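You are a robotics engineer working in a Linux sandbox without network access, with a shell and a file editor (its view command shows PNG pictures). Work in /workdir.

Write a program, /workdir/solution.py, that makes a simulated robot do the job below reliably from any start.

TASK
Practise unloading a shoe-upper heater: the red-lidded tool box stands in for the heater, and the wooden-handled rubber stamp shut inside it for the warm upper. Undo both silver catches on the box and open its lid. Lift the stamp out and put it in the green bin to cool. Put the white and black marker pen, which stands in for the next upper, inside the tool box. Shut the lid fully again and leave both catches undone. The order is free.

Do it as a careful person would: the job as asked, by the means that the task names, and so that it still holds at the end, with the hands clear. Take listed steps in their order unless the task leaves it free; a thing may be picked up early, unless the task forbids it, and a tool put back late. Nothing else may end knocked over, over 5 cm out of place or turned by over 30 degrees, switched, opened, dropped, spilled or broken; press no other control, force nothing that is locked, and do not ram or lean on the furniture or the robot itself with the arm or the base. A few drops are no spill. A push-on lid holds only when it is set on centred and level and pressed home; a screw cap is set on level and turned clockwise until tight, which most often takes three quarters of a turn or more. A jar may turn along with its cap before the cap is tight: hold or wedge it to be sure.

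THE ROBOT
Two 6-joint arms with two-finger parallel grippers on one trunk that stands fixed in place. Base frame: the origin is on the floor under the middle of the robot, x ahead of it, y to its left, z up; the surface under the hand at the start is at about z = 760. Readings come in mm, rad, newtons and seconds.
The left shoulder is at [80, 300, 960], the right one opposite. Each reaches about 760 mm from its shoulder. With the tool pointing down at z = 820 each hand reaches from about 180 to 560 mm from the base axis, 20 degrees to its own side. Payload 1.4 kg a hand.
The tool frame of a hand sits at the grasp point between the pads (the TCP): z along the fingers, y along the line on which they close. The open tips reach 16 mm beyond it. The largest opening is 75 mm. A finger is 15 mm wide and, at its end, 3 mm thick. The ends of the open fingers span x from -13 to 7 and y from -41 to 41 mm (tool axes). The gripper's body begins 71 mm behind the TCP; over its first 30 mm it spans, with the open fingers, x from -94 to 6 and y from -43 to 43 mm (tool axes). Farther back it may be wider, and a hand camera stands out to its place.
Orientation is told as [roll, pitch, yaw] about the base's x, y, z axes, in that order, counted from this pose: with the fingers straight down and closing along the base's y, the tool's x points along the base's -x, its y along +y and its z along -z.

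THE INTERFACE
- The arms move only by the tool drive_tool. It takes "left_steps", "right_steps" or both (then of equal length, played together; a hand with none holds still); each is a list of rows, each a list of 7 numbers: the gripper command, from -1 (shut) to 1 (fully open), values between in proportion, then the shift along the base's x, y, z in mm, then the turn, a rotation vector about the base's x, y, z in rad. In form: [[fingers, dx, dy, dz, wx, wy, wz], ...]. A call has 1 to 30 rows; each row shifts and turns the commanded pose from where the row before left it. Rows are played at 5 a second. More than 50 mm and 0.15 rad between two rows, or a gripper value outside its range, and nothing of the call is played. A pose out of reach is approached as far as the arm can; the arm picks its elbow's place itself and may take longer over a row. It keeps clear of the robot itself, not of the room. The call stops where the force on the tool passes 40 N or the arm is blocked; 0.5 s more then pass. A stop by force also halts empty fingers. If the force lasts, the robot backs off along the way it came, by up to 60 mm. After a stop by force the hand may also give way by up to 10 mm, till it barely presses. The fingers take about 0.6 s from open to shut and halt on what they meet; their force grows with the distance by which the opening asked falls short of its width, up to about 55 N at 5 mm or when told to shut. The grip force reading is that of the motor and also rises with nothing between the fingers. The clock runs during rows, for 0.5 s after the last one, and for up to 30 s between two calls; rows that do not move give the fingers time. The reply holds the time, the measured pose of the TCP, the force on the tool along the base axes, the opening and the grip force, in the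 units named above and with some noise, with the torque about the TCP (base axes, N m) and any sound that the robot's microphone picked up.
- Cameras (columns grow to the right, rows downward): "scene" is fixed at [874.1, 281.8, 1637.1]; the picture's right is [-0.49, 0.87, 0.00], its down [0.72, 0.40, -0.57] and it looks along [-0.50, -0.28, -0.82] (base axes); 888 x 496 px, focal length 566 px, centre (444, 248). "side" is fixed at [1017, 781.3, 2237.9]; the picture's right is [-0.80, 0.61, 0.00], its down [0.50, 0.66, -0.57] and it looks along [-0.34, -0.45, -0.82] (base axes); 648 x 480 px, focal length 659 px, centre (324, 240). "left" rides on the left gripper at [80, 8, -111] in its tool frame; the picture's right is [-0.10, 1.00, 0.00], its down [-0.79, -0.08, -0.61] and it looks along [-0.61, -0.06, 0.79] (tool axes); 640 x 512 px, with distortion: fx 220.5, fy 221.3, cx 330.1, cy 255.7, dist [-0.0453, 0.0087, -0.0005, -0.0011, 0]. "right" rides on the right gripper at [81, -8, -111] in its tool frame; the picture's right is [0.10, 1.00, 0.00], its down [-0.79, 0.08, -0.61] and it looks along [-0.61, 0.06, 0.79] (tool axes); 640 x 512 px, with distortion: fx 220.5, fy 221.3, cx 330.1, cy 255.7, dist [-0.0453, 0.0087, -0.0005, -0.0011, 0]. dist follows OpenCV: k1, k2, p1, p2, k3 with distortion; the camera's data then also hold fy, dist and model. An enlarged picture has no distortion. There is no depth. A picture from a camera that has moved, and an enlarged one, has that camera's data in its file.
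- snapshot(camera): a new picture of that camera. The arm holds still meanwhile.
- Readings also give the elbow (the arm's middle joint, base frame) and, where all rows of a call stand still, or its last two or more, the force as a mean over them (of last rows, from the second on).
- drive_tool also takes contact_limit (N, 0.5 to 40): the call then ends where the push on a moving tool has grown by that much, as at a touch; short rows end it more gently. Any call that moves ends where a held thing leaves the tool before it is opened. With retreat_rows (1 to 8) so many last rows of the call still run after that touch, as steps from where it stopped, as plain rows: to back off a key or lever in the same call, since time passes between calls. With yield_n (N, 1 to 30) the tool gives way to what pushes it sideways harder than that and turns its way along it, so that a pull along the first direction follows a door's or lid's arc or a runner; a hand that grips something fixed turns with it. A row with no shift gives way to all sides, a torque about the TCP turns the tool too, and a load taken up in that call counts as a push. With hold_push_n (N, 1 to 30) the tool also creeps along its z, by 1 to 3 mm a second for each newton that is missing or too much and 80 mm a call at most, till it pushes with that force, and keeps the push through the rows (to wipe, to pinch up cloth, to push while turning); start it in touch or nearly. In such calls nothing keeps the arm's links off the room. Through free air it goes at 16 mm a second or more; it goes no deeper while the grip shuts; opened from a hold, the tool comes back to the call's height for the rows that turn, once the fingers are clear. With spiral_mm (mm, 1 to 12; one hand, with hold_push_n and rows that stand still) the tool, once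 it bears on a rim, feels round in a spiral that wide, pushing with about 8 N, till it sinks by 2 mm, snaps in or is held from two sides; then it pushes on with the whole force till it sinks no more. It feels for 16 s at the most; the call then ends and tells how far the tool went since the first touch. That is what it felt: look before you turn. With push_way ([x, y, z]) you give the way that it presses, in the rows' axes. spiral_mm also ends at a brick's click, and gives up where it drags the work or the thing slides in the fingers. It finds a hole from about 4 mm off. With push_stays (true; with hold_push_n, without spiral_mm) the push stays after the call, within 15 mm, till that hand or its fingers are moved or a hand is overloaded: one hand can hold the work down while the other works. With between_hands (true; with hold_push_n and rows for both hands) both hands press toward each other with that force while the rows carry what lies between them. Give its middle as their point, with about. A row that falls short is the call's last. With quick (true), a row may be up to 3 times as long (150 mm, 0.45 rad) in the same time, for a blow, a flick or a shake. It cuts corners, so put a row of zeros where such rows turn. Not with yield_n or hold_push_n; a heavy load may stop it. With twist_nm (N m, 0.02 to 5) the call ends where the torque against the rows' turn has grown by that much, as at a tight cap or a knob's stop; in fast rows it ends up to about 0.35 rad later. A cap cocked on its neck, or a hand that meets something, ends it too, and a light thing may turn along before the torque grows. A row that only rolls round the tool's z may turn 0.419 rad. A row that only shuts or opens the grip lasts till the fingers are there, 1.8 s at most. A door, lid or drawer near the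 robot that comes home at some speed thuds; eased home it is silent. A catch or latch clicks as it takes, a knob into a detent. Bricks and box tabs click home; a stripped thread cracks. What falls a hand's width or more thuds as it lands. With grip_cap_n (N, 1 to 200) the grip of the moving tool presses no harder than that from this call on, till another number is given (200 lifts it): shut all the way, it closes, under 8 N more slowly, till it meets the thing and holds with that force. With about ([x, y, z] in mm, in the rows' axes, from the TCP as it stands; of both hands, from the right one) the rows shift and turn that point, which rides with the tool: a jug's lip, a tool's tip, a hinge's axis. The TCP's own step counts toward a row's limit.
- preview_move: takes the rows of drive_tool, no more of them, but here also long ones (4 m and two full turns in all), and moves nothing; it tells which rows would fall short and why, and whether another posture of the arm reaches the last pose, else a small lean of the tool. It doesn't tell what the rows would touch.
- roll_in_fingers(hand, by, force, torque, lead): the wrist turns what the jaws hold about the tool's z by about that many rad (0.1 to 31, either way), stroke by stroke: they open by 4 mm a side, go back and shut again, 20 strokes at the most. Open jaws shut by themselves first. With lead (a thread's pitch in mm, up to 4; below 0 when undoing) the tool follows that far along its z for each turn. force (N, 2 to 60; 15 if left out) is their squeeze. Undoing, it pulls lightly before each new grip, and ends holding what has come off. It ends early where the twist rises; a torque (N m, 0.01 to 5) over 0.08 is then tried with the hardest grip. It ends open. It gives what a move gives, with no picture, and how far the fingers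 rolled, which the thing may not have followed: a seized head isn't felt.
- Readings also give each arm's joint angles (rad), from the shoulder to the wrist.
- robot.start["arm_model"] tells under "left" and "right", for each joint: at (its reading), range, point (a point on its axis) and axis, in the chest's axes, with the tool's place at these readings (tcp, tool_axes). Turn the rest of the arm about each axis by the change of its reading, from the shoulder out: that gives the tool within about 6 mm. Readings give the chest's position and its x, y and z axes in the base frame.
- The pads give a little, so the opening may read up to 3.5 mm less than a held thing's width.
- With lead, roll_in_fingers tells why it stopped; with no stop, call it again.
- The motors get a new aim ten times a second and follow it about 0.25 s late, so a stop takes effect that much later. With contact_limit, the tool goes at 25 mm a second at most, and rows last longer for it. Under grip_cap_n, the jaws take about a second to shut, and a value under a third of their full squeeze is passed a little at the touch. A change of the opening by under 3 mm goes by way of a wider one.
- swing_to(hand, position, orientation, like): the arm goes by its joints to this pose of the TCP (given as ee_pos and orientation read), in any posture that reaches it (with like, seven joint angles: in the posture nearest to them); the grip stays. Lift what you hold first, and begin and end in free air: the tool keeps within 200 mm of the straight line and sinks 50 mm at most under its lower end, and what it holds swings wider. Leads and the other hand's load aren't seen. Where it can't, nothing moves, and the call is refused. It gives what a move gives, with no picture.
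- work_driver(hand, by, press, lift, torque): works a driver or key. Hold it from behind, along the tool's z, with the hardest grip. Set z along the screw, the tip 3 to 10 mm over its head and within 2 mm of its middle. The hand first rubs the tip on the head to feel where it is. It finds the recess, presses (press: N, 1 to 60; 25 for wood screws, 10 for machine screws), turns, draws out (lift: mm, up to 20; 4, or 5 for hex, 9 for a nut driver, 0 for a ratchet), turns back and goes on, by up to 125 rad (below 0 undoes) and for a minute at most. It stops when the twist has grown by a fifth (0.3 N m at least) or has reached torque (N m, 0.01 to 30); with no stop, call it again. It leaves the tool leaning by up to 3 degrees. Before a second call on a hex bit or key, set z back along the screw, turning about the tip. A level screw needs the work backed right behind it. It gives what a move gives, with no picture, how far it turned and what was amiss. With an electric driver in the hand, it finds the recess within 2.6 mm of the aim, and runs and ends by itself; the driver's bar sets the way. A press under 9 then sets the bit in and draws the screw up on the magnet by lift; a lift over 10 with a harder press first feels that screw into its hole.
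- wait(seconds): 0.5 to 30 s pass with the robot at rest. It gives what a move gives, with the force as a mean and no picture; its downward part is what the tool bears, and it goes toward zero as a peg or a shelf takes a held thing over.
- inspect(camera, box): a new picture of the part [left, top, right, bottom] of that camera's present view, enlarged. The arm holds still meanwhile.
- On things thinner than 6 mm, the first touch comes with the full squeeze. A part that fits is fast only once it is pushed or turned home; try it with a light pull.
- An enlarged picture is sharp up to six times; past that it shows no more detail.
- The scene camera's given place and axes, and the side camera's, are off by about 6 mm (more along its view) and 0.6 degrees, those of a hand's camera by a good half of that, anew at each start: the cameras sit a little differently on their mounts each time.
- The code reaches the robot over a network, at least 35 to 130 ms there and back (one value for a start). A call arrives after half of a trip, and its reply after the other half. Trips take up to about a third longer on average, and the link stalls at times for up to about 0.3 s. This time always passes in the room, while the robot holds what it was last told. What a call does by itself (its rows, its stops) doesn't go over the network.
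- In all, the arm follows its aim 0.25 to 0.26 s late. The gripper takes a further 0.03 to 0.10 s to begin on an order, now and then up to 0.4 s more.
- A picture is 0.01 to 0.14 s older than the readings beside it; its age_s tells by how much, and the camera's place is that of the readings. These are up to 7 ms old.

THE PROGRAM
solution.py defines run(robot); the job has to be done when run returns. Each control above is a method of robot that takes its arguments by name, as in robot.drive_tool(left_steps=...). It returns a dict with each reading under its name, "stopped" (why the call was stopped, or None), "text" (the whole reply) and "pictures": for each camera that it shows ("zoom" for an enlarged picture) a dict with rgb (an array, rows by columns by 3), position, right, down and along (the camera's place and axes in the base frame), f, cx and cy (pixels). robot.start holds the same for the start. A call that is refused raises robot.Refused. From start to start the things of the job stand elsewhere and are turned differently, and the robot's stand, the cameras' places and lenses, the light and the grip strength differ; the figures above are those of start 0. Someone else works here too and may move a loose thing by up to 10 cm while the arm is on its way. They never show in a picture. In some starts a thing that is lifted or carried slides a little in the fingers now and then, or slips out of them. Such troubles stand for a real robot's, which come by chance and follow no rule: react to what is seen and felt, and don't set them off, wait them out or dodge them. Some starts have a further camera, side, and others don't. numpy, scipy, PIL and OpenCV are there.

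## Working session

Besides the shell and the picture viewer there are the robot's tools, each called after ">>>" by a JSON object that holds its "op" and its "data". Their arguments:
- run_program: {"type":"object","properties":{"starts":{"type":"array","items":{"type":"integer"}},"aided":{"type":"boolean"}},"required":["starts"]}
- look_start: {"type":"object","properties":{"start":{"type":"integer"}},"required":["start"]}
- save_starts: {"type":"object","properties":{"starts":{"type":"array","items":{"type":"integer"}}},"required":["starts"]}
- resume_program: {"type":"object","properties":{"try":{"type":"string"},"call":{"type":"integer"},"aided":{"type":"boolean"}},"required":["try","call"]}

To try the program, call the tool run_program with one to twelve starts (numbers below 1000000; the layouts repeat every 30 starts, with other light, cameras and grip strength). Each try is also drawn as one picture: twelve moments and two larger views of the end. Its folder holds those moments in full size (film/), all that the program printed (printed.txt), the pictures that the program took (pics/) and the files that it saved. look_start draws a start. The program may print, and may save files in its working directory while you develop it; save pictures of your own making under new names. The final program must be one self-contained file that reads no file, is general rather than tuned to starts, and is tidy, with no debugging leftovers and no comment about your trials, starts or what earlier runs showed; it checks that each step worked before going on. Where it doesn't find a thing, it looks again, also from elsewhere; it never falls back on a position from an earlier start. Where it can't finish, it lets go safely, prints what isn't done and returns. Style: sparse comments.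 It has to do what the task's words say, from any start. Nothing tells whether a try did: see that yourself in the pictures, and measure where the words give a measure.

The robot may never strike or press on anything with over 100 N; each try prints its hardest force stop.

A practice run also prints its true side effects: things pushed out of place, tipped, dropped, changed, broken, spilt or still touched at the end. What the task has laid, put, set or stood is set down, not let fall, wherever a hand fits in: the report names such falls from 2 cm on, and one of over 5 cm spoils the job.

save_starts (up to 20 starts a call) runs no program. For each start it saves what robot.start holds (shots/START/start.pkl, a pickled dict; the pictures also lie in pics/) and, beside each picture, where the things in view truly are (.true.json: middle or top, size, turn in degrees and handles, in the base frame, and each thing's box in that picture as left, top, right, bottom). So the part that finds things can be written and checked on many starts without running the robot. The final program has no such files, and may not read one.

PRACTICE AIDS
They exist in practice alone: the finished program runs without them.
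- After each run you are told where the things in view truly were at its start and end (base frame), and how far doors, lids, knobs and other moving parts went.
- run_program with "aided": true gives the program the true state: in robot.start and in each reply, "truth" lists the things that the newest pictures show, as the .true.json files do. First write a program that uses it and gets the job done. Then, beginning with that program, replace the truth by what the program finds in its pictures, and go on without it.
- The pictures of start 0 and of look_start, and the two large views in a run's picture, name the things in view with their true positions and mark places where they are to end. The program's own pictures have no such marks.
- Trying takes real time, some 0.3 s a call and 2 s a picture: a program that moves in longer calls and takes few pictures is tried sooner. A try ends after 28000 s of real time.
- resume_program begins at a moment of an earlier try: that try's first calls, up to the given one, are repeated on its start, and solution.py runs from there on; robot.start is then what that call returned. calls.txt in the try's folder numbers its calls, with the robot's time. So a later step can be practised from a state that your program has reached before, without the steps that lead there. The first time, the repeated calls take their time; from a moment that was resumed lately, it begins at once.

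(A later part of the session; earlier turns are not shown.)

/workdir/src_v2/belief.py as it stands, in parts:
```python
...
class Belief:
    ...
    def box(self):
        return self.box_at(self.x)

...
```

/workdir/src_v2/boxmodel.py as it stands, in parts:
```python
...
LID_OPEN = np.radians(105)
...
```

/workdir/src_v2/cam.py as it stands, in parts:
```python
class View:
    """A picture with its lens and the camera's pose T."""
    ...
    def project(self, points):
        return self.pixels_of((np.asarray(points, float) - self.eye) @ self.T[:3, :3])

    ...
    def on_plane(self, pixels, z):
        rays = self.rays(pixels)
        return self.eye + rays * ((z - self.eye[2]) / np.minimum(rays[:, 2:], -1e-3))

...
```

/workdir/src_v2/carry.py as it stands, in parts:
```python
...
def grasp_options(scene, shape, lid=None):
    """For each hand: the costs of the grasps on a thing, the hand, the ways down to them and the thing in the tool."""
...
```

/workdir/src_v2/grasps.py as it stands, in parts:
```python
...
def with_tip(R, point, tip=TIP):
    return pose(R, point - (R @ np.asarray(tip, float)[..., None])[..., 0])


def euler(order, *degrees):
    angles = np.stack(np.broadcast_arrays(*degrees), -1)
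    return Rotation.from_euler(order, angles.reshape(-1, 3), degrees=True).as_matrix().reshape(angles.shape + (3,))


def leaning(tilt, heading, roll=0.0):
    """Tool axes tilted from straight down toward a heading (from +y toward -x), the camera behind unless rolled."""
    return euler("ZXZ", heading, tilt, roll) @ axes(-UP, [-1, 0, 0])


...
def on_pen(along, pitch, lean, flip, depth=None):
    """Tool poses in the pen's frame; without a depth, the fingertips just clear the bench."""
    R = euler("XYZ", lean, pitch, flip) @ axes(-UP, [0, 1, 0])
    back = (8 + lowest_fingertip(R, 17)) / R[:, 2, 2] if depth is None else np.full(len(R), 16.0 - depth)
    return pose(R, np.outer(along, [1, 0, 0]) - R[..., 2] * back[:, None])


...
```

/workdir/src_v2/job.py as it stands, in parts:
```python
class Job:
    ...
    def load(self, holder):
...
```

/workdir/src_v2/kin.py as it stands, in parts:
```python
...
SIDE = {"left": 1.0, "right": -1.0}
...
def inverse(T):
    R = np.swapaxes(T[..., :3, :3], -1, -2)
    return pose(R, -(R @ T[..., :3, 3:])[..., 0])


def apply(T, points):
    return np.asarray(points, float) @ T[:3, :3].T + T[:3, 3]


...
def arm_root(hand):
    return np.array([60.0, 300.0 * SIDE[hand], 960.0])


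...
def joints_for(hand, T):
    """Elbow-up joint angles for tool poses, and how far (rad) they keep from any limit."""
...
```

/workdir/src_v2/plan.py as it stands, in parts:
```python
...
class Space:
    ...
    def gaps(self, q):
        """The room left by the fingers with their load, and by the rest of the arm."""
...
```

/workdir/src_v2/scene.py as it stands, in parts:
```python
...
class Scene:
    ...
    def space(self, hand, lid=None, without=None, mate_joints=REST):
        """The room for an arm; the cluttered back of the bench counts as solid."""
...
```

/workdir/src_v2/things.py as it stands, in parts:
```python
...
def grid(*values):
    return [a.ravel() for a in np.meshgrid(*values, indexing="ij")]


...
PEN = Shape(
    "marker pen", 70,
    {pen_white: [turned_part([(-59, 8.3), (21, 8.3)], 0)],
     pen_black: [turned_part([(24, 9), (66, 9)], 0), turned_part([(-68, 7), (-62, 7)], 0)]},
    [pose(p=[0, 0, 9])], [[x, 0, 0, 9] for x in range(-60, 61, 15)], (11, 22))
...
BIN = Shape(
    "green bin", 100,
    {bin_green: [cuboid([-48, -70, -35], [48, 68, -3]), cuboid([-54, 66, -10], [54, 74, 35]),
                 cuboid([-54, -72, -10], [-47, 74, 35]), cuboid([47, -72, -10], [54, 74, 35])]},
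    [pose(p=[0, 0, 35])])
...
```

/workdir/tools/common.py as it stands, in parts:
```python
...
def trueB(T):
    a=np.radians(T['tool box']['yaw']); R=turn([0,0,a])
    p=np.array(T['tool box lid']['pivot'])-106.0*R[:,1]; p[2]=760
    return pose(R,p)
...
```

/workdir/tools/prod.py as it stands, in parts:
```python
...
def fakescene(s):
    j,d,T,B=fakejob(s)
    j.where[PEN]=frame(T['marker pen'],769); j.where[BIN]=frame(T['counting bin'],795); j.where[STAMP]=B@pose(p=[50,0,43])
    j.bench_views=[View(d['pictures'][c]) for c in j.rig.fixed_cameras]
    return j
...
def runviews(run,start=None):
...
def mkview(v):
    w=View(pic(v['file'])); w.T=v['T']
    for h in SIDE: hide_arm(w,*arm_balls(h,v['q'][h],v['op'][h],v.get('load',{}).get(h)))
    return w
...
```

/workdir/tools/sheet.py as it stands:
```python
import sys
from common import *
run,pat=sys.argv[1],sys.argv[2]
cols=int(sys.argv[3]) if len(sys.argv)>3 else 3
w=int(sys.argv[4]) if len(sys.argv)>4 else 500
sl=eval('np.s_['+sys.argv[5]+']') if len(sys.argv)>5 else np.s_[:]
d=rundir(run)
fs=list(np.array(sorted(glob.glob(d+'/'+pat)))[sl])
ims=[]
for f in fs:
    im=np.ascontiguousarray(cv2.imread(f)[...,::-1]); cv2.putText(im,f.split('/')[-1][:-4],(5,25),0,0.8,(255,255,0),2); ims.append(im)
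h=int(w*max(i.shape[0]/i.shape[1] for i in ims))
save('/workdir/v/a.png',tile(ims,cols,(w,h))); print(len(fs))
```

>>> {"op": "resume_program", "data": {"try": "032_start6", "call": 12, "aided": true}}

```text
start 6: the program ran to its end; ended at 146 s after 90 calls; force stops 0; side effects: none; picture: runs/033_start6/film.png
truly, at the start (base frame, mm): left tool box catch middle [539.0, 256.0, 880.0], turned to 0.1 degrees (shut 0.0, open 80.0); right tool box catch middle [381.0, 97.0, 880.0], turned to 0.1 degrees (shut 0.0, open 80.0); tool box lid middle [539.0, 97.0, 927.0], turned to -0.0 degrees (shut 0.0, open 105.0); counting bin middle [312.0, -93.0, 795.0], turned -149.0 degrees; marker pen middle [292.0, -224.0, 769.0], turned -54.0 degrees; tool box middle [539.0, 97.0, 821.0], turned -135.0 degrees; ink pad middle [403.0, -332.0, 768.0], turned -135.0 degrees; battery fan speed dial middle [547.0, -433.0, 807.0], turned to 0.0 degrees (shut 0.0, open 120.0); battery fan middle [541.0, -503.0, 959.0], turned 175.0 degrees; battery fan vanes middle [544.0, -462.0, 1025.0], turned to 0.0 degrees (shut 0.0, open 180.0); paper packing slip middle [125.0, -175.0, 760.0], its own corners [[137.0, -85.0, 761.0], [36.0, -193.0, 760.0], [113.0, -265.0, 760.0], [214.0, -156.0, 761.0]], 100% lying open; reject bin middle [697.0, -378.0, 805.0], turned -135.0 degrees; rusty small nut middle [693.0, -403.0, 769.0], turned -90.0 degrees; small washer middle [743.0, -238.0, 765.0], turned -106.0 degrees; small washer middle [753.0, -267.0, 765.0], turned -113.0 degrees; small washer middle [772.0, -256.0, 766.0], turned -105.0 degrees
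truly, at the end (base frame, mm): left tool box catch middle [530.0, 265.0, 854.0], turned to 80.0 degrees (shut 0.0, open 80.0); right tool box catch middle [371.0, 107.0, 854.0], turned to 80.0 degrees (shut 0.0, open 80.0); tool box lid middle [664.0, -28.0, 978.0], turned to 105.0 degrees (shut 0.0, open 105.0); rubber stamp middle [505.0, 61.0, 803.0], turned -135.0 degrees; counting bin middle [312.0, -93.0, 795.0], turned -149.0 degrees; marker pen middle [292.0, -224.0, 769.0], turned -54.0 degrees; tool box middle [539.0, 97.0, 821.0], turned -135.0 degrees; battery fan vanes middle [544.0, -462.0, 1025.0], turned to 0.0 degrees (shut 0.0, open 180.0); ink pad middle [403.0, -332.0, 768.0], turned -135.0 degrees; battery fan middle [541.0, -503.0, 959.0], turned 175.0 degrees; battery fan speed dial middle [547.0, -433.0, 807.0], turned to 0.0 degrees (shut 0.0, open 120.0); paper packing slip middle [125.0, -175.0, 760.0], its own corners [[137.0, -85.0, 761.0], [36.0, -193.0, 760.0], [113.0, -265.0, 760.0], [214.0, -156.0, 761.0]], 100% lying open
truly, parts that move: left tool box catch turns from 0 (shut) to 80 (open) degrees: 0.1 at the start, 0 to 80 on the way, 80 at the end; right tool box catch turns from 0 (shut) to 80 (open) degrees: 0.1 at the start, 0 to 80 on the way, 80 at the end; tool box lid turns from 0 (shut) to 105 (open) degrees: -0 at the start, -0 to 105 on the way, 105 at the end; battery fan speed dial turns from 0 (shut) to 120 (open) degrees: 0 at the start, 0 to 0 on the way, 0 at the end; battery fan vanes turns from 0 (shut) to 180 (open) degrees: 0 at the start, 0 to 0 on the way, 0 at the end
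While moving the stamp from the tool box to the green bin: the finger doesn't get past the lid's lip.
```

```bash
cd /workdir && ./nn 33 54 90; grep -E "^(17|50) " runs/032_start6/notes.txt; grep -E "^(17|53|55) " runs/032_start11/notes.txt
```

```text
56 @ ('lift', 4) tip [-1.2 -101.7 138.4] depth 0 a 4.0 lag [-7.6 -23.8] 75.4 
57 @ ('lift', 10) tip [-2.1 -99.6 160.9] depth 0 a 10.2 lag [-1.9 -10.8] 75.4 
58 @ ('lift', 20) tip [-1 -91 191.7] depth 0 a 19.0 lag [-2.2 -10.3] 75.4 
59 @ ('carry', 32, 14) tip [-2.8 -58 245.5] depth 5 a 35.7 lag [-4.9 -6.4] 75.4 
60 @ ('carry', 20, (5)) tip [-0.3 -83.7 196.5] depth 5 a 20.4 lag [0.3 -6.8] 75.4 
61 @ ('carry', 10, (5)) tip [0.1 -93.4 160.6] depth 5 a 10.3 lag [-4 -18.9] 75.4 
62 @ ('carry', 4, (5)) tip [1 -95.9 139] depth 6 a 4.6 lag [-6.9 -20.3] 75.4 
63 @ ('carry', 1, (5)) tip [0.3 -97 127.4] depth 5 a 1.4 lag [-4.3 -11.8] 75.4 
68 read_lid [0.96, 0.11]
68 place_box [3, 3, 0.012] box [548.9 89.5] -135.3 true [546 90] -135.0 [78.4, 80.0, -0.0]
68 TROUBLE the finger doesn't get past the lid's lip
68 == checkpoint
70 catch 112.0 0.89 box [548.9 89.2] -135.3 true [546 90] -135.0 [78.4, 80.0, -0.0]
72 catch -112.0 0.82 box [549 89.4] -135.3 true [546 90] -135.0 [78.4, 80.0, -0.0]
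72 stroke left [0 90 0 0 72]
81 settle 4 1.0
85 @ ('lift', 4) tip [0.2 -102.2 139.3] depth 0 a 4.2 lag [-8.3 -23.4] 75.4 
86 @ ('lift', 10) tip [0 -99.2 161.2] depth 0 a 10.3 lag [-1.8 -11] 75.4 
87 @ ('lift', 20) tip [1 -90.6 192.5] depth 0 a 19.2 lag [-1.8 -9.9] 75.4 
88 @ ('carry', 32, 14) tip [-0.7 -58.1 233.1] depth 13 a 31.6 lag [-3.9 -18.9] 75.4 
89 @ ('carry', 44, (20)) tip [-0.7 -24.8 270.7] depth 17 a 44.7 lag [-3.7 -8.5] 58.5 
90 @ ('carry', 54, (20)) tip [-1.1 2 294.4] depth 18 a 54.1 lag [-2.8 -11.8] 39.8 
17    fit n=43 share=0.48 surprise=0 d=[ 0.2 -0.4  0. ] [-0.   0.   0.1  0. ]
17    settle 0 1.1
50    fit n=28 share=0.47 surprise=0 d=[ 0.2 -0.4 -0. ] [-0.1 -0.   0.1 -0. ]
17    fit n=35 share=0.39 surprise=0 d=[-0.  -0.6 -0.4] [-0.1  0.   0.1  0. ]
53    fit n=29 share=0.45 surprise=1 d=[-0.9 -0.5  0.8] [ 0.1  0.2 -0.1  0. ]
55    fit n=23 share=0.47 surprise=0 d=[-0.2  0.2 -0. ] [ 0.1  0.1 -0.1  0. ]
55    settle 0 0.5
```

```bash
cd /workdir/tools && cat > t10.py <<'E'
from prod import *
for s in range(30):
    j=fakescene(s); B=j.box; P=inverse(B)@j.where[PEN]; N=inverse(B)@j.where[BIN]
    c=[min(o[0].min() for o in grasp_options(j,PEN,a)) for a in (0,LID_OPEN)]
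    r=np.linalg.norm(j.where[PEN][:2,3]-arm_root('right')[:2])
    print(f"{s:2d} box {B[:2,3].round()} pen {P[:2,3].round()} {np.degrees(np.arctan2(P[1,0],P[0,0])):4.0f} bin {N[:2,3].round()} {np.degrees(np.arctan2(N[1,0],N[0,0])):4.0f} r {r:3.0f} cost {c[0]:.1f} {c[1]:.1f}")
E
python3 t10.py
```

```text
 0 box [576.  60.] pen [187. 152.]    4 bin [318.  11.]   -8 r 505 cost 2.7 3.1
 1 box [576.  60.] pen [145. 162.]   -3 bin [310. -74.]  121 r 547 cost 2.4 10.3
 2 box [541.  96.] pen [165. 160.]  170 bin [316. -35.]  149 r 506 cost 2.3 8.6
 3 box [576.  60.] pen [251. 176.]  134 bin [306.  -1.]    9 r 467 cost 1.0 2.2
 4 box [615. 100.] pen [294. 102.]  177 bin [ 322. -101.]   74 r 665 cost 5.8 5.8
 5 box [612.  25.] pen [310.  87.]  165 bin [290. -55.] -167 r 396 cost 1.3 1.3
 6 box [541.  96.] pen [402.  50.]   81 bin [296. -28.]  -14 r 244 cost 1.0 1.0
 7 box [612.  25.] pen [208. 164.]  171 bin [303. -55.]  -87 r 525 cost 1.8 2.6
 8 box [576.  60.] pen [228. 183.]   35 bin [316. -60.]  -22 r 489 cost 2.1 3.5
 9 box [576.  60.] pen [327.  84.]    6 bin [317. -65.]   67 r 351 cost 1.0 1.0
10 box [576. 131.] pen [156. 195.]   -7 bin [293. -26.]   17 r 574 cost 1.1 5.6
11 box [541.  25.] pen [269. 147.]  -49 bin [321. -86.]   -5 r 396 cost 1.0 1.5
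12 box [541.  96.] pen [223. 142.]    5 bin [337.  14.]  -12 r 446 cost 2.2 2.2
13 box [506.  60.] pen [193. 193.] -174 bin [311.   7.]   78 r 454 cost 1.0 3.2
14 box [612.  25.] pen [211. 207.]  169 bin [339.  35.]    6 r 550 cost 1.3 2.5
15 box [612.  25.] pen [218. 187.] -155 bin [ 317. -103.]  -69 r 531 cost 2.0 3.0
16 box [541.  25.] pen [260. 194.]   23 bin [338. -33.]    3 r 435 cost 1.4 2.1
17 box [576. -11.] pen [273. 164.]  -58 bin [300. -99.]   15 r 439 cost 1.0 1.3
18 box [612.  96.] pen [172. 214.]  -64 bin [301. -72.]   80 r 595 cost 1.9 7.2
19 box [612.  96.] pen [187. 206.]  130 bin [288.   3.]    3 r 578 cost 1.7 5.3
20 box [647. 131.] pen [247. 181.]  133 bin [385.  28.]  -94 r 555 cost 1.7 2.6
21 box [576. 131.] pen [257. 173.]  167 bin [370.  30.] -101 r 474 cost 1.0 1.4
22 box [576. 131.] pen [219. 199.]   13 bin [319.   3.] -173 r 520 cost 1.3 2.2
23 box [612.  96.] pen [281. 142.]  100 bin [298. -79.]   77 r 464 cost 1.0 1.8
24 box [576. -11.] pen [233. 187.]  148 bin [305. -89.]  168 r 484 cost 1.1 1.9
25 box [576.  60.] pen [293. 153.]   65 bin [325.  -6.]    4 r 419 cost 1.2 1.3
26 box [612.  96.] pen [291.  22.]  156 bin [329. -94.]  -92 r 402 cost 1.5 1.3
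27 box [565.  50.] pen [142. 170.]  -35 bin [317. -79.]  -39 r 706 cost inf inf
28 box [576. -11.] pen [195. 225.]  -90 bin [303. -99.]  168 r 537 cost 2.6 5.9
29 box [576.  60.] pen [206. 172.]  171 bin [306. -36.]  -15 r 501 cost 1.5 2.8
```

```bash
cd /workdir/tools && python3 - <<'E'
from prod import *
for s in (4,27):
    j=fakescene(s); B=j.box
    print(s,B[:2,3],np.degrees(np.arctan2(B[1,0],B[0,0])), j.where[PEN][:3,3], j.where[BIN][:3,3])
E
ls /workdir/shots/27/pics
```

```text
4 [615. 100.] -89.99999999999999 [ 717. -194.  769.] [ 514. -222.  795.]
27 [565.  50.] -89.99999999999999 [735. -92. 769.] [ 486. -267.  795.]
000_left.json
000_left.png
000_left.true.json
000_right.json
000_right.png
000_right.true.json
000_scene.json
000_scene.png
000_scene.true.json
000_side.json
000_side.png
000_side.true.json
```

View /workdir/shots/27/pics/000_scene.png

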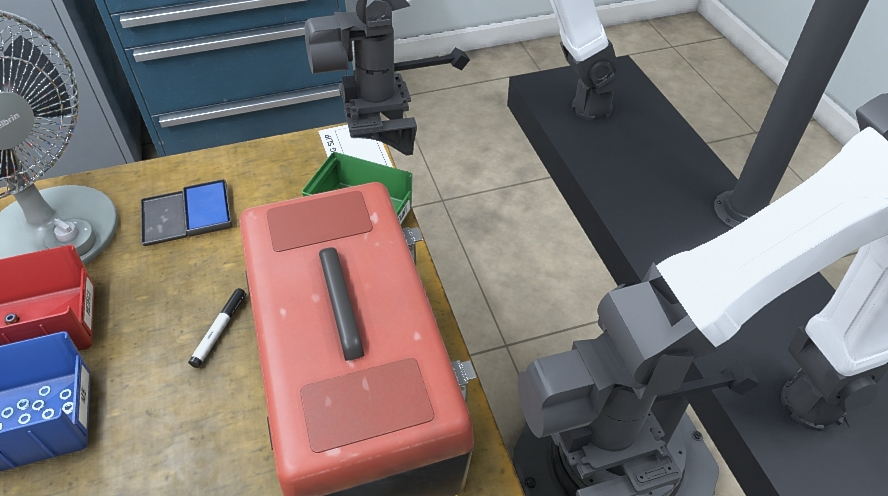

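```bash
cd /workdir/tools && cat > t11.py <<'E'
from prod import *
j=fakescene(27); T=j.where[PEN]
along, pitch, lean, flip, skew = grid([-58,-45, -22, 0, 22, 45,58], np.arange(-70, 71, 10), np.arange(-50, 51, 5),[0, 180], np.arange(-60, 61, 10))
hold, spot = on_pen(along, pitch, lean, flip), np.outer(along, [1, 0, 0])
G=T @ with_tip(euler("ZXZ", skew, 0, 0), spot, spot) @ hold
for hand in SIDE:
    q,sl=joints_for(hand,G); ok=np.nonzero(sl>-0.1)[0]; print(hand,len(ok))
    if not len(ok): continue
    sp=j.space(hand,0,PEN); sp.opening=36; sp.load=None
    f,a=map(np.concatenate,zip(*[sp.gaps(q[ok[i:i+2000]]) for i in range(0,len(ok),2000)]))
    sc=np.minimum(np.minimum(f+8,a),sl[ok]*100+8)-np.abs(lean[ok])/8-np.abs(skew[ok])/15
    for i in np.argsort(-sc)[:14]:
        k=ok[i]; print(along[k],pitch[k],lean[k],flip[k],skew[k],f'slack {sl[k]:.2f} f {f[i]:.0f} a {a[i]:.0f}',q[k].round(2), (G[k,:3,2]@j.box[:3,:3]).round(2))
E
python3 t11.py
```

```text
left 35
45 -70 50 0 50 slack -0.03 f -13 a -54 [ 0.5   1.66  0.46 -0.29  1.04 -1.03] [ 0.84  0.5  -0.22]
58 -70 50 0 50 slack 0.01 f -13 a -54 [ 0.52  1.64  0.5  -0.32  1.07 -1.03] [ 0.84  0.5  -0.22]
58 70 50 180 -50 slack 0.05 f -12 a -54 [ 0.68  1.63  0.54 -0.34  2.05  1.02] [ 0.18  0.96 -0.22]
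45 70 50 180 -50 slack 0.07 f -9 a -55 [ 0.65  1.62  0.56 -0.36  2.03  1.01] [ 0.18  0.96 -0.22]
22 70 50 180 -50 slack 0.08 f -14 a -55 [ 0.62  1.61  0.57 -0.37  1.99  1.  ] [ 0.18  0.96 -0.22]
0 70 50 180 -50 slack 0.07 f -17 a -55 [ 0.58  1.62  0.56 -0.37  1.95  0.99] [ 0.18  0.96 -0.22]
-22 70 50 180 -50 slack 0.04 f -13 a -55 [ 0.54  1.63  0.53 -0.36  1.92  0.98] [ 0.18  0.96 -0.22]
-45 70 50 180 -50 slack -0.01 f -13 a -55 [ 0.5   1.66  0.48 -0.33  1.88  0.98] [ 0.18  0.96 -0.22]
-58 70 50 180 -50 slack -0.07 f -7 a -55 [ 0.48  1.69  0.42 -0.3   1.86  0.97] [ 0.18  0.96 -0.22]
-22 -70 50 0 60 slack -0.01 f -17 a -55 [ 0.44  1.66  0.48 -0.32  1.16 -1.  ] [ 0.74  0.63 -0.22]
0 -70 50 0 60 slack 0.08 f -16 a -55 [ 0.48  1.61  0.57 -0.37  1.19 -0.99] [ 0.74  0.63 -0.22]
22 -70 50 0 60 slack 0.13 f -11 a -55 [ 0.51  1.59  0.62 -0.41  1.23 -0.98] [ 0.74  0.63 -0.22]
45 -70 50 0 60 slack 0.17 f -17 a -55 [ 0.55  1.57  0.66 -0.43  1.27 -0.97] [ 0.74  0.63 -0.22]
58 -70 50 0 60 slack 0.18 f -17 a -55 [ 0.57  1.57  0.67 -0.43  1.29 -0.97] [ 0.74  0.63 -0.22]
right 3708
58 40 -45 180 -50 slack 0.37 f -5 a 7 [0.06 1.31 0.86 0.11 0.98 0.55] [-0.6   0.59 -0.54]
58 30 -45 180 -60 slack 0.15 f -6 a 9 [0.06 1.39 0.64 0.35 1.01 0.6 ] [-0.57  0.55 -0.61]
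58 40 -40 180 -50 slack 0.35 f -7 a 6 [0.08 1.3  0.84 0.18 1.05 0.49] [-0.55  0.6  -0.59]
45 40 -50 180 -50 slack 0.29 f -6 a 5 [0.06 1.38 0.78 0.08 0.92 0.63] [-0.64  0.59 -0.49]
58 40 -50 180 -50 slack 0.39 f -6 a 5 [0.04 1.33 0.88 0.04 0.9  0.62] [-0.64  0.59 -0.49]
58 40 50 180 60 slack 0.05 f -6 a 5 [ 0.05  1.37  0.72  0.51  0.61 -2.01] [-0.83  0.26 -0.49]
45 30 -50 180 -60 slack 0.07 f -6 a 3 [0.06 1.46 0.56 0.31 0.95 0.67] [-0.62  0.56 -0.56]
58 30 -50 180 -60 slack 0.22 f -6 a 10 [0.04 1.39 0.71 0.24 0.94 0.66] [-0.62  0.56 -0.56]
58 30 -40 180 -60 slack 0.04 f -8 a 2 [0.08 1.42 0.53 0.46 1.09 0.55] [-0.51  0.55 -0.66]
45 40 -45 180 -50 slack 0.26 f -10 a 3 [0.07 1.36 0.75 0.16 0.99 0.56] [-0.6   0.59 -0.54]
45 30 -45 180 -60 slack -0.06 f -7 a -2 [0.08 1.5  0.43 0.45 1.02 0.62] [-0.57  0.55 -0.61]
58 40 -35 180 -50 slack 0.32 f -13 a -2 [0.1  1.29 0.81 0.24 1.12 0.43] [-0.49  0.6  -0.63]
45 40 -40 180 -50 slack 0.23 f -11 a -5 [0.09 1.36 0.72 0.23 1.06 0.5 ] [-0.55  0.6  -0.59]
45 40 50 180 60 slack 0.08 f -11 a -2 [ 0.06  1.43  0.59  0.55  0.62 -1.98] [-0.83  0.26 -0.49]
```

```bash
cd /workdir/tools && cat > t11.py <<'E'
from prod import *
j=fakescene(27); T=j.where[PEN]
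along, pitch, lean, flip, skew = grid([45,52,58], np.arange(-70, 71, 5), np.arange(-35, 36, 5),[0, 180], np.arange(-70, 71, 10))
hold, spot = on_pen(along, pitch, lean, flip), np.outer(along, [1, 0, 0])
G=T @ with_tip(euler("ZXZ", skew, 0, 0), spot, spot) @ hold
hand='right'
q,sl=joints_for(hand,G); ok=np.nonzero(sl>0.03)[0]; print(hand,len(ok))
sp=j.space(hand,0,PEN); sp.opening=42; sp.load=None
f,a=map(np.concatenate,zip(*[sp.gaps(q[ok[i:i+2000]]) for i in range(0,len(ok),2000)]))
for L in (10,20,25,35):
  for S in (30,40,50,60,70):
    m=(np.abs(lean[ok])<=L)&(np.abs(skew[ok])<=S)
    if not m.any(): continue
    i=np.argmax(np.where(m,a,-999)); k=ok[i]; print(L,S,'|',along[k],pitch[k],lean[k],flip[k],skew[k],f'slack {sl[k]:.2f} f {f[i]:.0f} a {a[i]:.0f}',q[k].round(2), (G[k,:3,2]@j.box[:3,:3]).round(2))
print('pokes')
tilt,heading,roll=grid(np.arange(20,76,5),np.arange(0,360,10),np.arange(-180,180,20))
R=j.box[:3,:3]@leaning(tilt,heading,roll); sp.opening=0
for p in ([55,0,9],[30,0,9],[0,0,9],[55,18,-3],[55,-18,-3],[0,18,-3],[0,-18,-3],[-55,18,-3],[-55,-18,-3],[-80,0,-3]):
    G=with_tip(R,apply(T,p)); q,sl=joints_for(hand,G); ok=np.nonzero(sl>0.06)[0]
    if not len(ok): print(p,'none'); continue
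    f,a=sp.gaps(q[ok]); i=np.argmax(np.minimum(f+15,a)); k=ok[i]
    print(p,tilt[k],heading[k],roll[k],f'slack {sl[k]:.2f} f {f[i]:.0f} a {a[i]:.0f}', ((a>5)&(f>-4)).sum())
E
python3 t11.py
```

```text
right 2813
10 30 | 45 50 -10 180 -30 slack 0.33 f -12 a -13 [ 0.18  1.28  0.82  0.2   1.26 -0.04] [-0.42  0.65 -0.63]
10 40 | 52 50 -10 180 -40 slack 0.50 f -10 a -13 [0.2  1.2  0.99 0.08 1.41 0.1 ] [-0.31  0.71 -0.63]
10 50 | 52 50 -10 180 -40 slack 0.50 f -10 a -13 [0.2  1.2  0.99 0.08 1.41 0.1 ] [-0.31  0.71 -0.63]
10 60 | 52 50 -10 180 -40 slack 0.50 f -10 a -13 [0.2  1.2  0.99 0.08 1.41 0.1 ] [-0.31  0.71 -0.63]
10 70 | 52 50 -10 180 -40 slack 0.50 f -10 a -13 [0.2  1.2  0.99 0.08 1.41 0.1 ] [-0.31  0.71 -0.63]
20 30 | 58 50 -20 180 -30 slack 0.37 f -17 a -10 [0.12 1.27 0.86 0.19 1.11 0.05] [-0.52  0.6  -0.6 ]
20 40 | 58 50 -20 180 -30 slack 0.37 f -17 a -10 [0.12 1.27 0.86 0.19 1.11 0.05] [-0.52  0.6  -0.6 ]
20 50 | 58 50 -20 180 -30 slack 0.37 f -17 a -10 [0.12 1.27 0.86 0.19 1.11 0.05] [-0.52  0.6  -0.6 ]
20 60 | 58 50 -20 180 -30 slack 0.37 f -17 a -10 [0.12 1.27 0.86 0.19 1.11 0.05] [-0.52  0.6  -0.6 ]
20 70 | 58 50 -20 180 -30 slack 0.37 f -17 a -10 [0.12 1.27 0.86 0.19 1.11 0.05] [-0.52  0.6  -0.6 ]
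25 30 | 45 50 -25 180 -30 slack 0.20 f -17 a -10 [0.11 1.36 0.69 0.26 1.05 0.12] [-0.57  0.58 -0.58]
25 40 | 58 45 -25 180 -40 slack 0.32 f -15 a -8 [0.12 1.28 0.81 0.25 1.17 0.22] [-0.47  0.61 -0.64]
25 50 | 58 45 -25 180 -40 slack 0.32 f -15 a -8 [0.12 1.28 0.81 0.25 1.17 0.22] [-0.47  0.61 -0.64]
25 60 | 58 45 -25 180 -40 slack 0.32 f -15 a -8 [0.12 1.28 0.81 0.25 1.17 0.22] [-0.47  0.61 -0.64]
25 70 | 58 45 -25 180 -40 slack 0.32 f -15 a -8 [0.12 1.28 0.81 0.25 1.17 0.22] [-0.47  0.61 -0.64]
35 30 | 45 50 -25 180 -30 slack 0.20 f -17 a -10 [0.11 1.36 0.69 0.26 1.05 0.12] [-0.57  0.58 -0.58]
35 40 | 52 45 -35 180 -40 slack 0.24 f -14 a 1 [0.09 1.35 0.73 0.24 1.02 0.33] [-0.57  0.58 -0.58]
35 50 | 52 45 -35 180 -40 slack 0.24 f -14 a 1 [0.09 1.35 0.73 0.24 1.02 0.33] [-0.57  0.58 -0.58]
35 60 | 52 45 -35 180 -40 slack 0.24 f -14 a 1 [0.09 1.35 0.73 0.24 1.02 0.33] [-0.57  0.58 -0.58]
35 70 | 52 45 -35 180 -40 slack 0.24 f -14 a 1 [0.09 1.35 0.73 0.24 1.02 0.33] [-0.57  0.58 -0.58]
pokes
[55, 0, 9] 60 50 -60 slack 0.16 f 10 a 11 2
[30, 0, 9] 55 40 -100 slack 0.30 f -0 a -7 0
[0, 0, 9] 60 40 -100 slack 0.13 f -0 a -11 0
[55, 18, -3] 55 40 -60 slack 0.15 f 3 a 6 1
[55, -18, -3] 55 50 -60 slack 0.22 f -8 a 1 0
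[0, 18, -3] 55 20 -60 slack 0.12 f 3 a -9 0
[0, -18, -3] 55 30 -100 slack 0.48 f -13 a -14 0
[-55, 18, -3] 75 0 -80 slack 0.18 f 0 a -35 0
[-55, -18, -3] 75 60 80 slack 0.18 f -13 a -30 0
[-80, 0, -3] none
```

```bash
cd /workdir/tools && cat > t12.py <<'E'
from prod import *
seen={}
for s in range(30):
    d,T=load(s); B=trueB(T)
    for n,t in T.items():
        if 'centre' in t and n not in seen and 'size' in t: seen[n]=(apply(inverse(B),t['centre']).round(),t['size'],round(t.get('yaw',0)-np.degrees(np.arctan2(B[1,0],B[0,0]))))
for n,v in seen.items():
    if max(v[1])>40: print(n,*v)
j=fakescene(27); x0=j.belief.x[:3].copy(); R=j.box[:2,:2].copy()
for dx,dy,yaw in [(-20,0,0),(-30,0,0),(-45,0,0),(-60,0,0),(-80,0,0),(0,-20,0),(-20,-20,0),(-30,-30,0),(-45,-30,0),(0,0,-10),(-20,0,-10),(-30,-10,-10),(-45,0,-10)]:
    j.belief.x[:3]=x0+[*R@[dx,dy],np.radians(yaw)]
    c,h,w,I=min(grasp_options(j,PEN,0),key=lambda o:o[0].min()); k=c.argmin()
    g=[int(v[k%(len(c)//2)]) for v in grid([-45, -22, 0, 22, 45], np.arange(-50, 51, 10), np.arange(-25, 26, 5),[0, 180], np.arange(-30, 31, 10))]
    print(dx,dy,yaw,round(c[k],1),g)
E
python3 t12.py; cd ..; python3 tools/sheet.py 32.12 'pics/*left.png' 2 640 1:3; ls -t v | head -2
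```

```text
rubber stamp [49. -0. 43.] [62.0, 32.0, 78.0] 0
counting bin [318.  11.  35.] [110.0, 150.0, 70.0] -8
marker pen [187. 152.   9.] [135.0, 20.0, 18.0] 4
tool box [-1. -2. 61.] [400.0, 213.0, 123.0] 0
ink pad [400. 205.   8.] [110.0, 144.0, 16.0] 0
battery fan [424. 423. 199.] [268.0, 220.0, 399.0] 310
reject bin [225. 445.  45.] [130.0, 200.0, 90.0] 0
small washer bin [ 66. 445.  45.] [130.0, 200.0, 90.0] 0
-20 0 0 inf [-45, -50, -25, 0, -30]
-30 0 0 inf [-45, -50, -25, 0, -30]
-45 0 0 inf [-45, -50, -25, 0, -30]
-60 0 0 inf [-45, -50, -25, 0, -30]
-80 0 0 6.7 [45, 40, 20, 180, 10]
0 -20 0 inf [-45, -50, -25, 0, -30]
-20 -20 0 inf [-45, -50, -25, 0, -30]
-30 -30 0 inf [-45, -50, -25, 0, -30]
-45 -30 0 inf [-45, -50, -25, 0, -30]
0 0 -10 inf [-45, -50, -25, 0, -30]
-20 0 -10 inf [-45, -50, -25, 0, -30]
-30 -10 -10 inf [-45, -50, -25, 0, -30]
-45 0 -10 inf [-45, -50, -25, 0, -30]
2
a.png
b.png
```

```bash
cd /workdir/tools && cat > t12.py <<'E'
from prod import *
j=fakescene(27); x0=j.belief.x[:3].copy(); R=j.box[:2,:2].copy()
for dx,dy,yaw in [(-70,0,0),(-80,0,0),(-100,0,0),(-120,0,0),(-60,-30,0),(-80,-30,0),(-100,-30,0),(-60,0,-10),(-80,0,-10),(-60,-20,-10),(-80,-20,-10),(0,-20,-25),(-30,-20,-25),(-300,0,0)]:
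    j.belief.x[:3]=x0+[*R@[dx,dy],np.radians(yaw)]
    c,h,w,I=min(grasp_options(j,PEN,0),key=lambda o:o[0].min()); k=c.argmin()
    g=[int(v[k%(len(c)//2)]) for v in grid([-45, -22, 0, 22, 45], np.arange(-50, 51, 10), np.arange(-25, 26, 5),[0, 180], np.arange(-30, 31, 10))]
    print(dx,dy,yaw,round(c[k],1),g)
E
python3 t12.py
```

```text
-70 0 0 8.4 [45, 40, 25, 180, 20]
-80 0 0 6.7 [45, 40, 20, 180, 10]
-100 0 0 6.7 [45, 40, 20, 180, 10]
-120 0 0 6.7 [45, 40, 20, 180, 10]
-60 -30 0 inf [-45, -50, -25, 0, -30]
-80 -30 0 6.7 [45, 40, 20, 180, 10]
-100 -30 0 6.7 [45, 40, 20, 180, 10]
-60 0 -10 inf [-45, -50, -25, 0, -30]
-80 0 -10 8.7 [45, 40, 25, 180, 20]
-60 -20 -10 inf [-45, -50, -25, 0, -30]
-80 -20 -10 6.8 [45, 40, 20, 180, 10]
0 -20 -25 6.9 [45, 40, 20, 180, 10]
-30 -20 -25 6.7 [45, 40, 20, 180, 10]
-300 0 0 6.7 [45, 40, 20, 180, 10]
```

View /workdir/shots/27/pics/000_side.png

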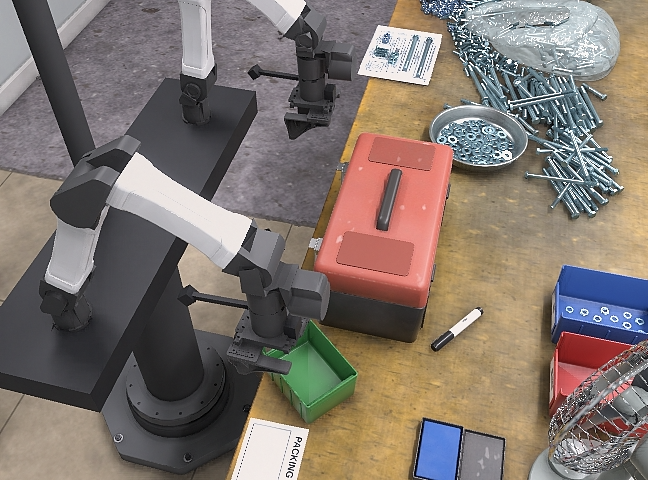

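View /workdir/v/a.png

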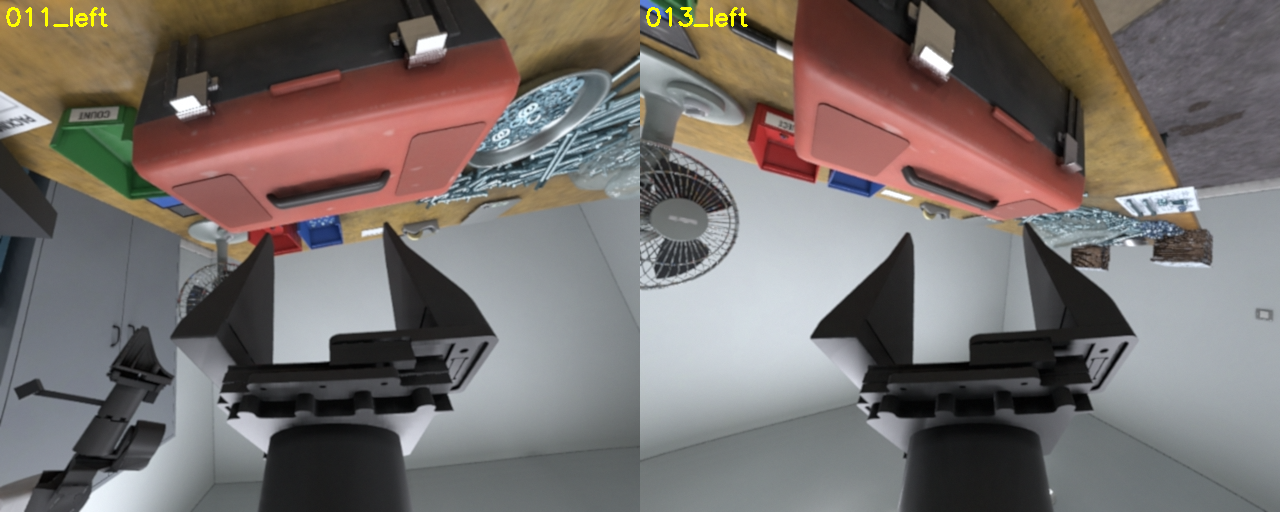

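```bash
cd /workdir/tools && cat > t13.py <<'E'
from prod import *
d,T=load(27); B=trueB(T); w=View(d['pictures']['side'])
print('dish',apply(inverse(B),w.on_plane([[430,135],[445,158],[480,170],[527,142],[478,106]],760+30)).round())
print('pen',apply(inverse(B),w.on_plane([[433,349],[481,310]],769)).round())
V=[v for v in runviews('032_start12') if v['camera']=='left' and v['fitted']][1:3]
ims=[]
for v in V:
    w=mkview(v); im=cv2.resize(w.rgb,None,fx=4,fy=4,interpolation=cv2.INTER_CUBIC)
    for y,z,c in ((-13,212,(255,255,0)),(13,212,(0,255,255)),(-13,196,(0,255,0))):
        p=(w.project(apply(v['box'],[[x,y,z] for x in range(-80,81,10)]))+.5)*4
        for u in p: cv2.circle(im,(int(u[0]),int(u[1])),2,c,-1)
    u=p.mean(0).astype(int); ims.append(im[u[1]-130:u[1]+130,u[0]-280:u[0]+280])
cv2.imwrite('/workdir/v/a.png',np.hstack(ims)[...,::-1])
E
grep -n "def rundir" -A5 common.py; sed -i "s/'032_start12'/'32.12'/" t13.py; python3 t13.py
```

```text
48:def rundir(run):
49-    r=str(run).split('.'); return sorted(glob.glob(f"/workdir/runs/{int(r[0]):03d}_start{r[1] if len(r)>1 else '*'}"))[0]
dish [[-399.   41.   30.]
 [-322.   88.   30.]
 [-300.  172.   30.]
 [-430.  274.   30.]
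 [-547.  145.   30.]]
pen [[200. 133.   9.]
 [ 88. 212.   9.]]
```

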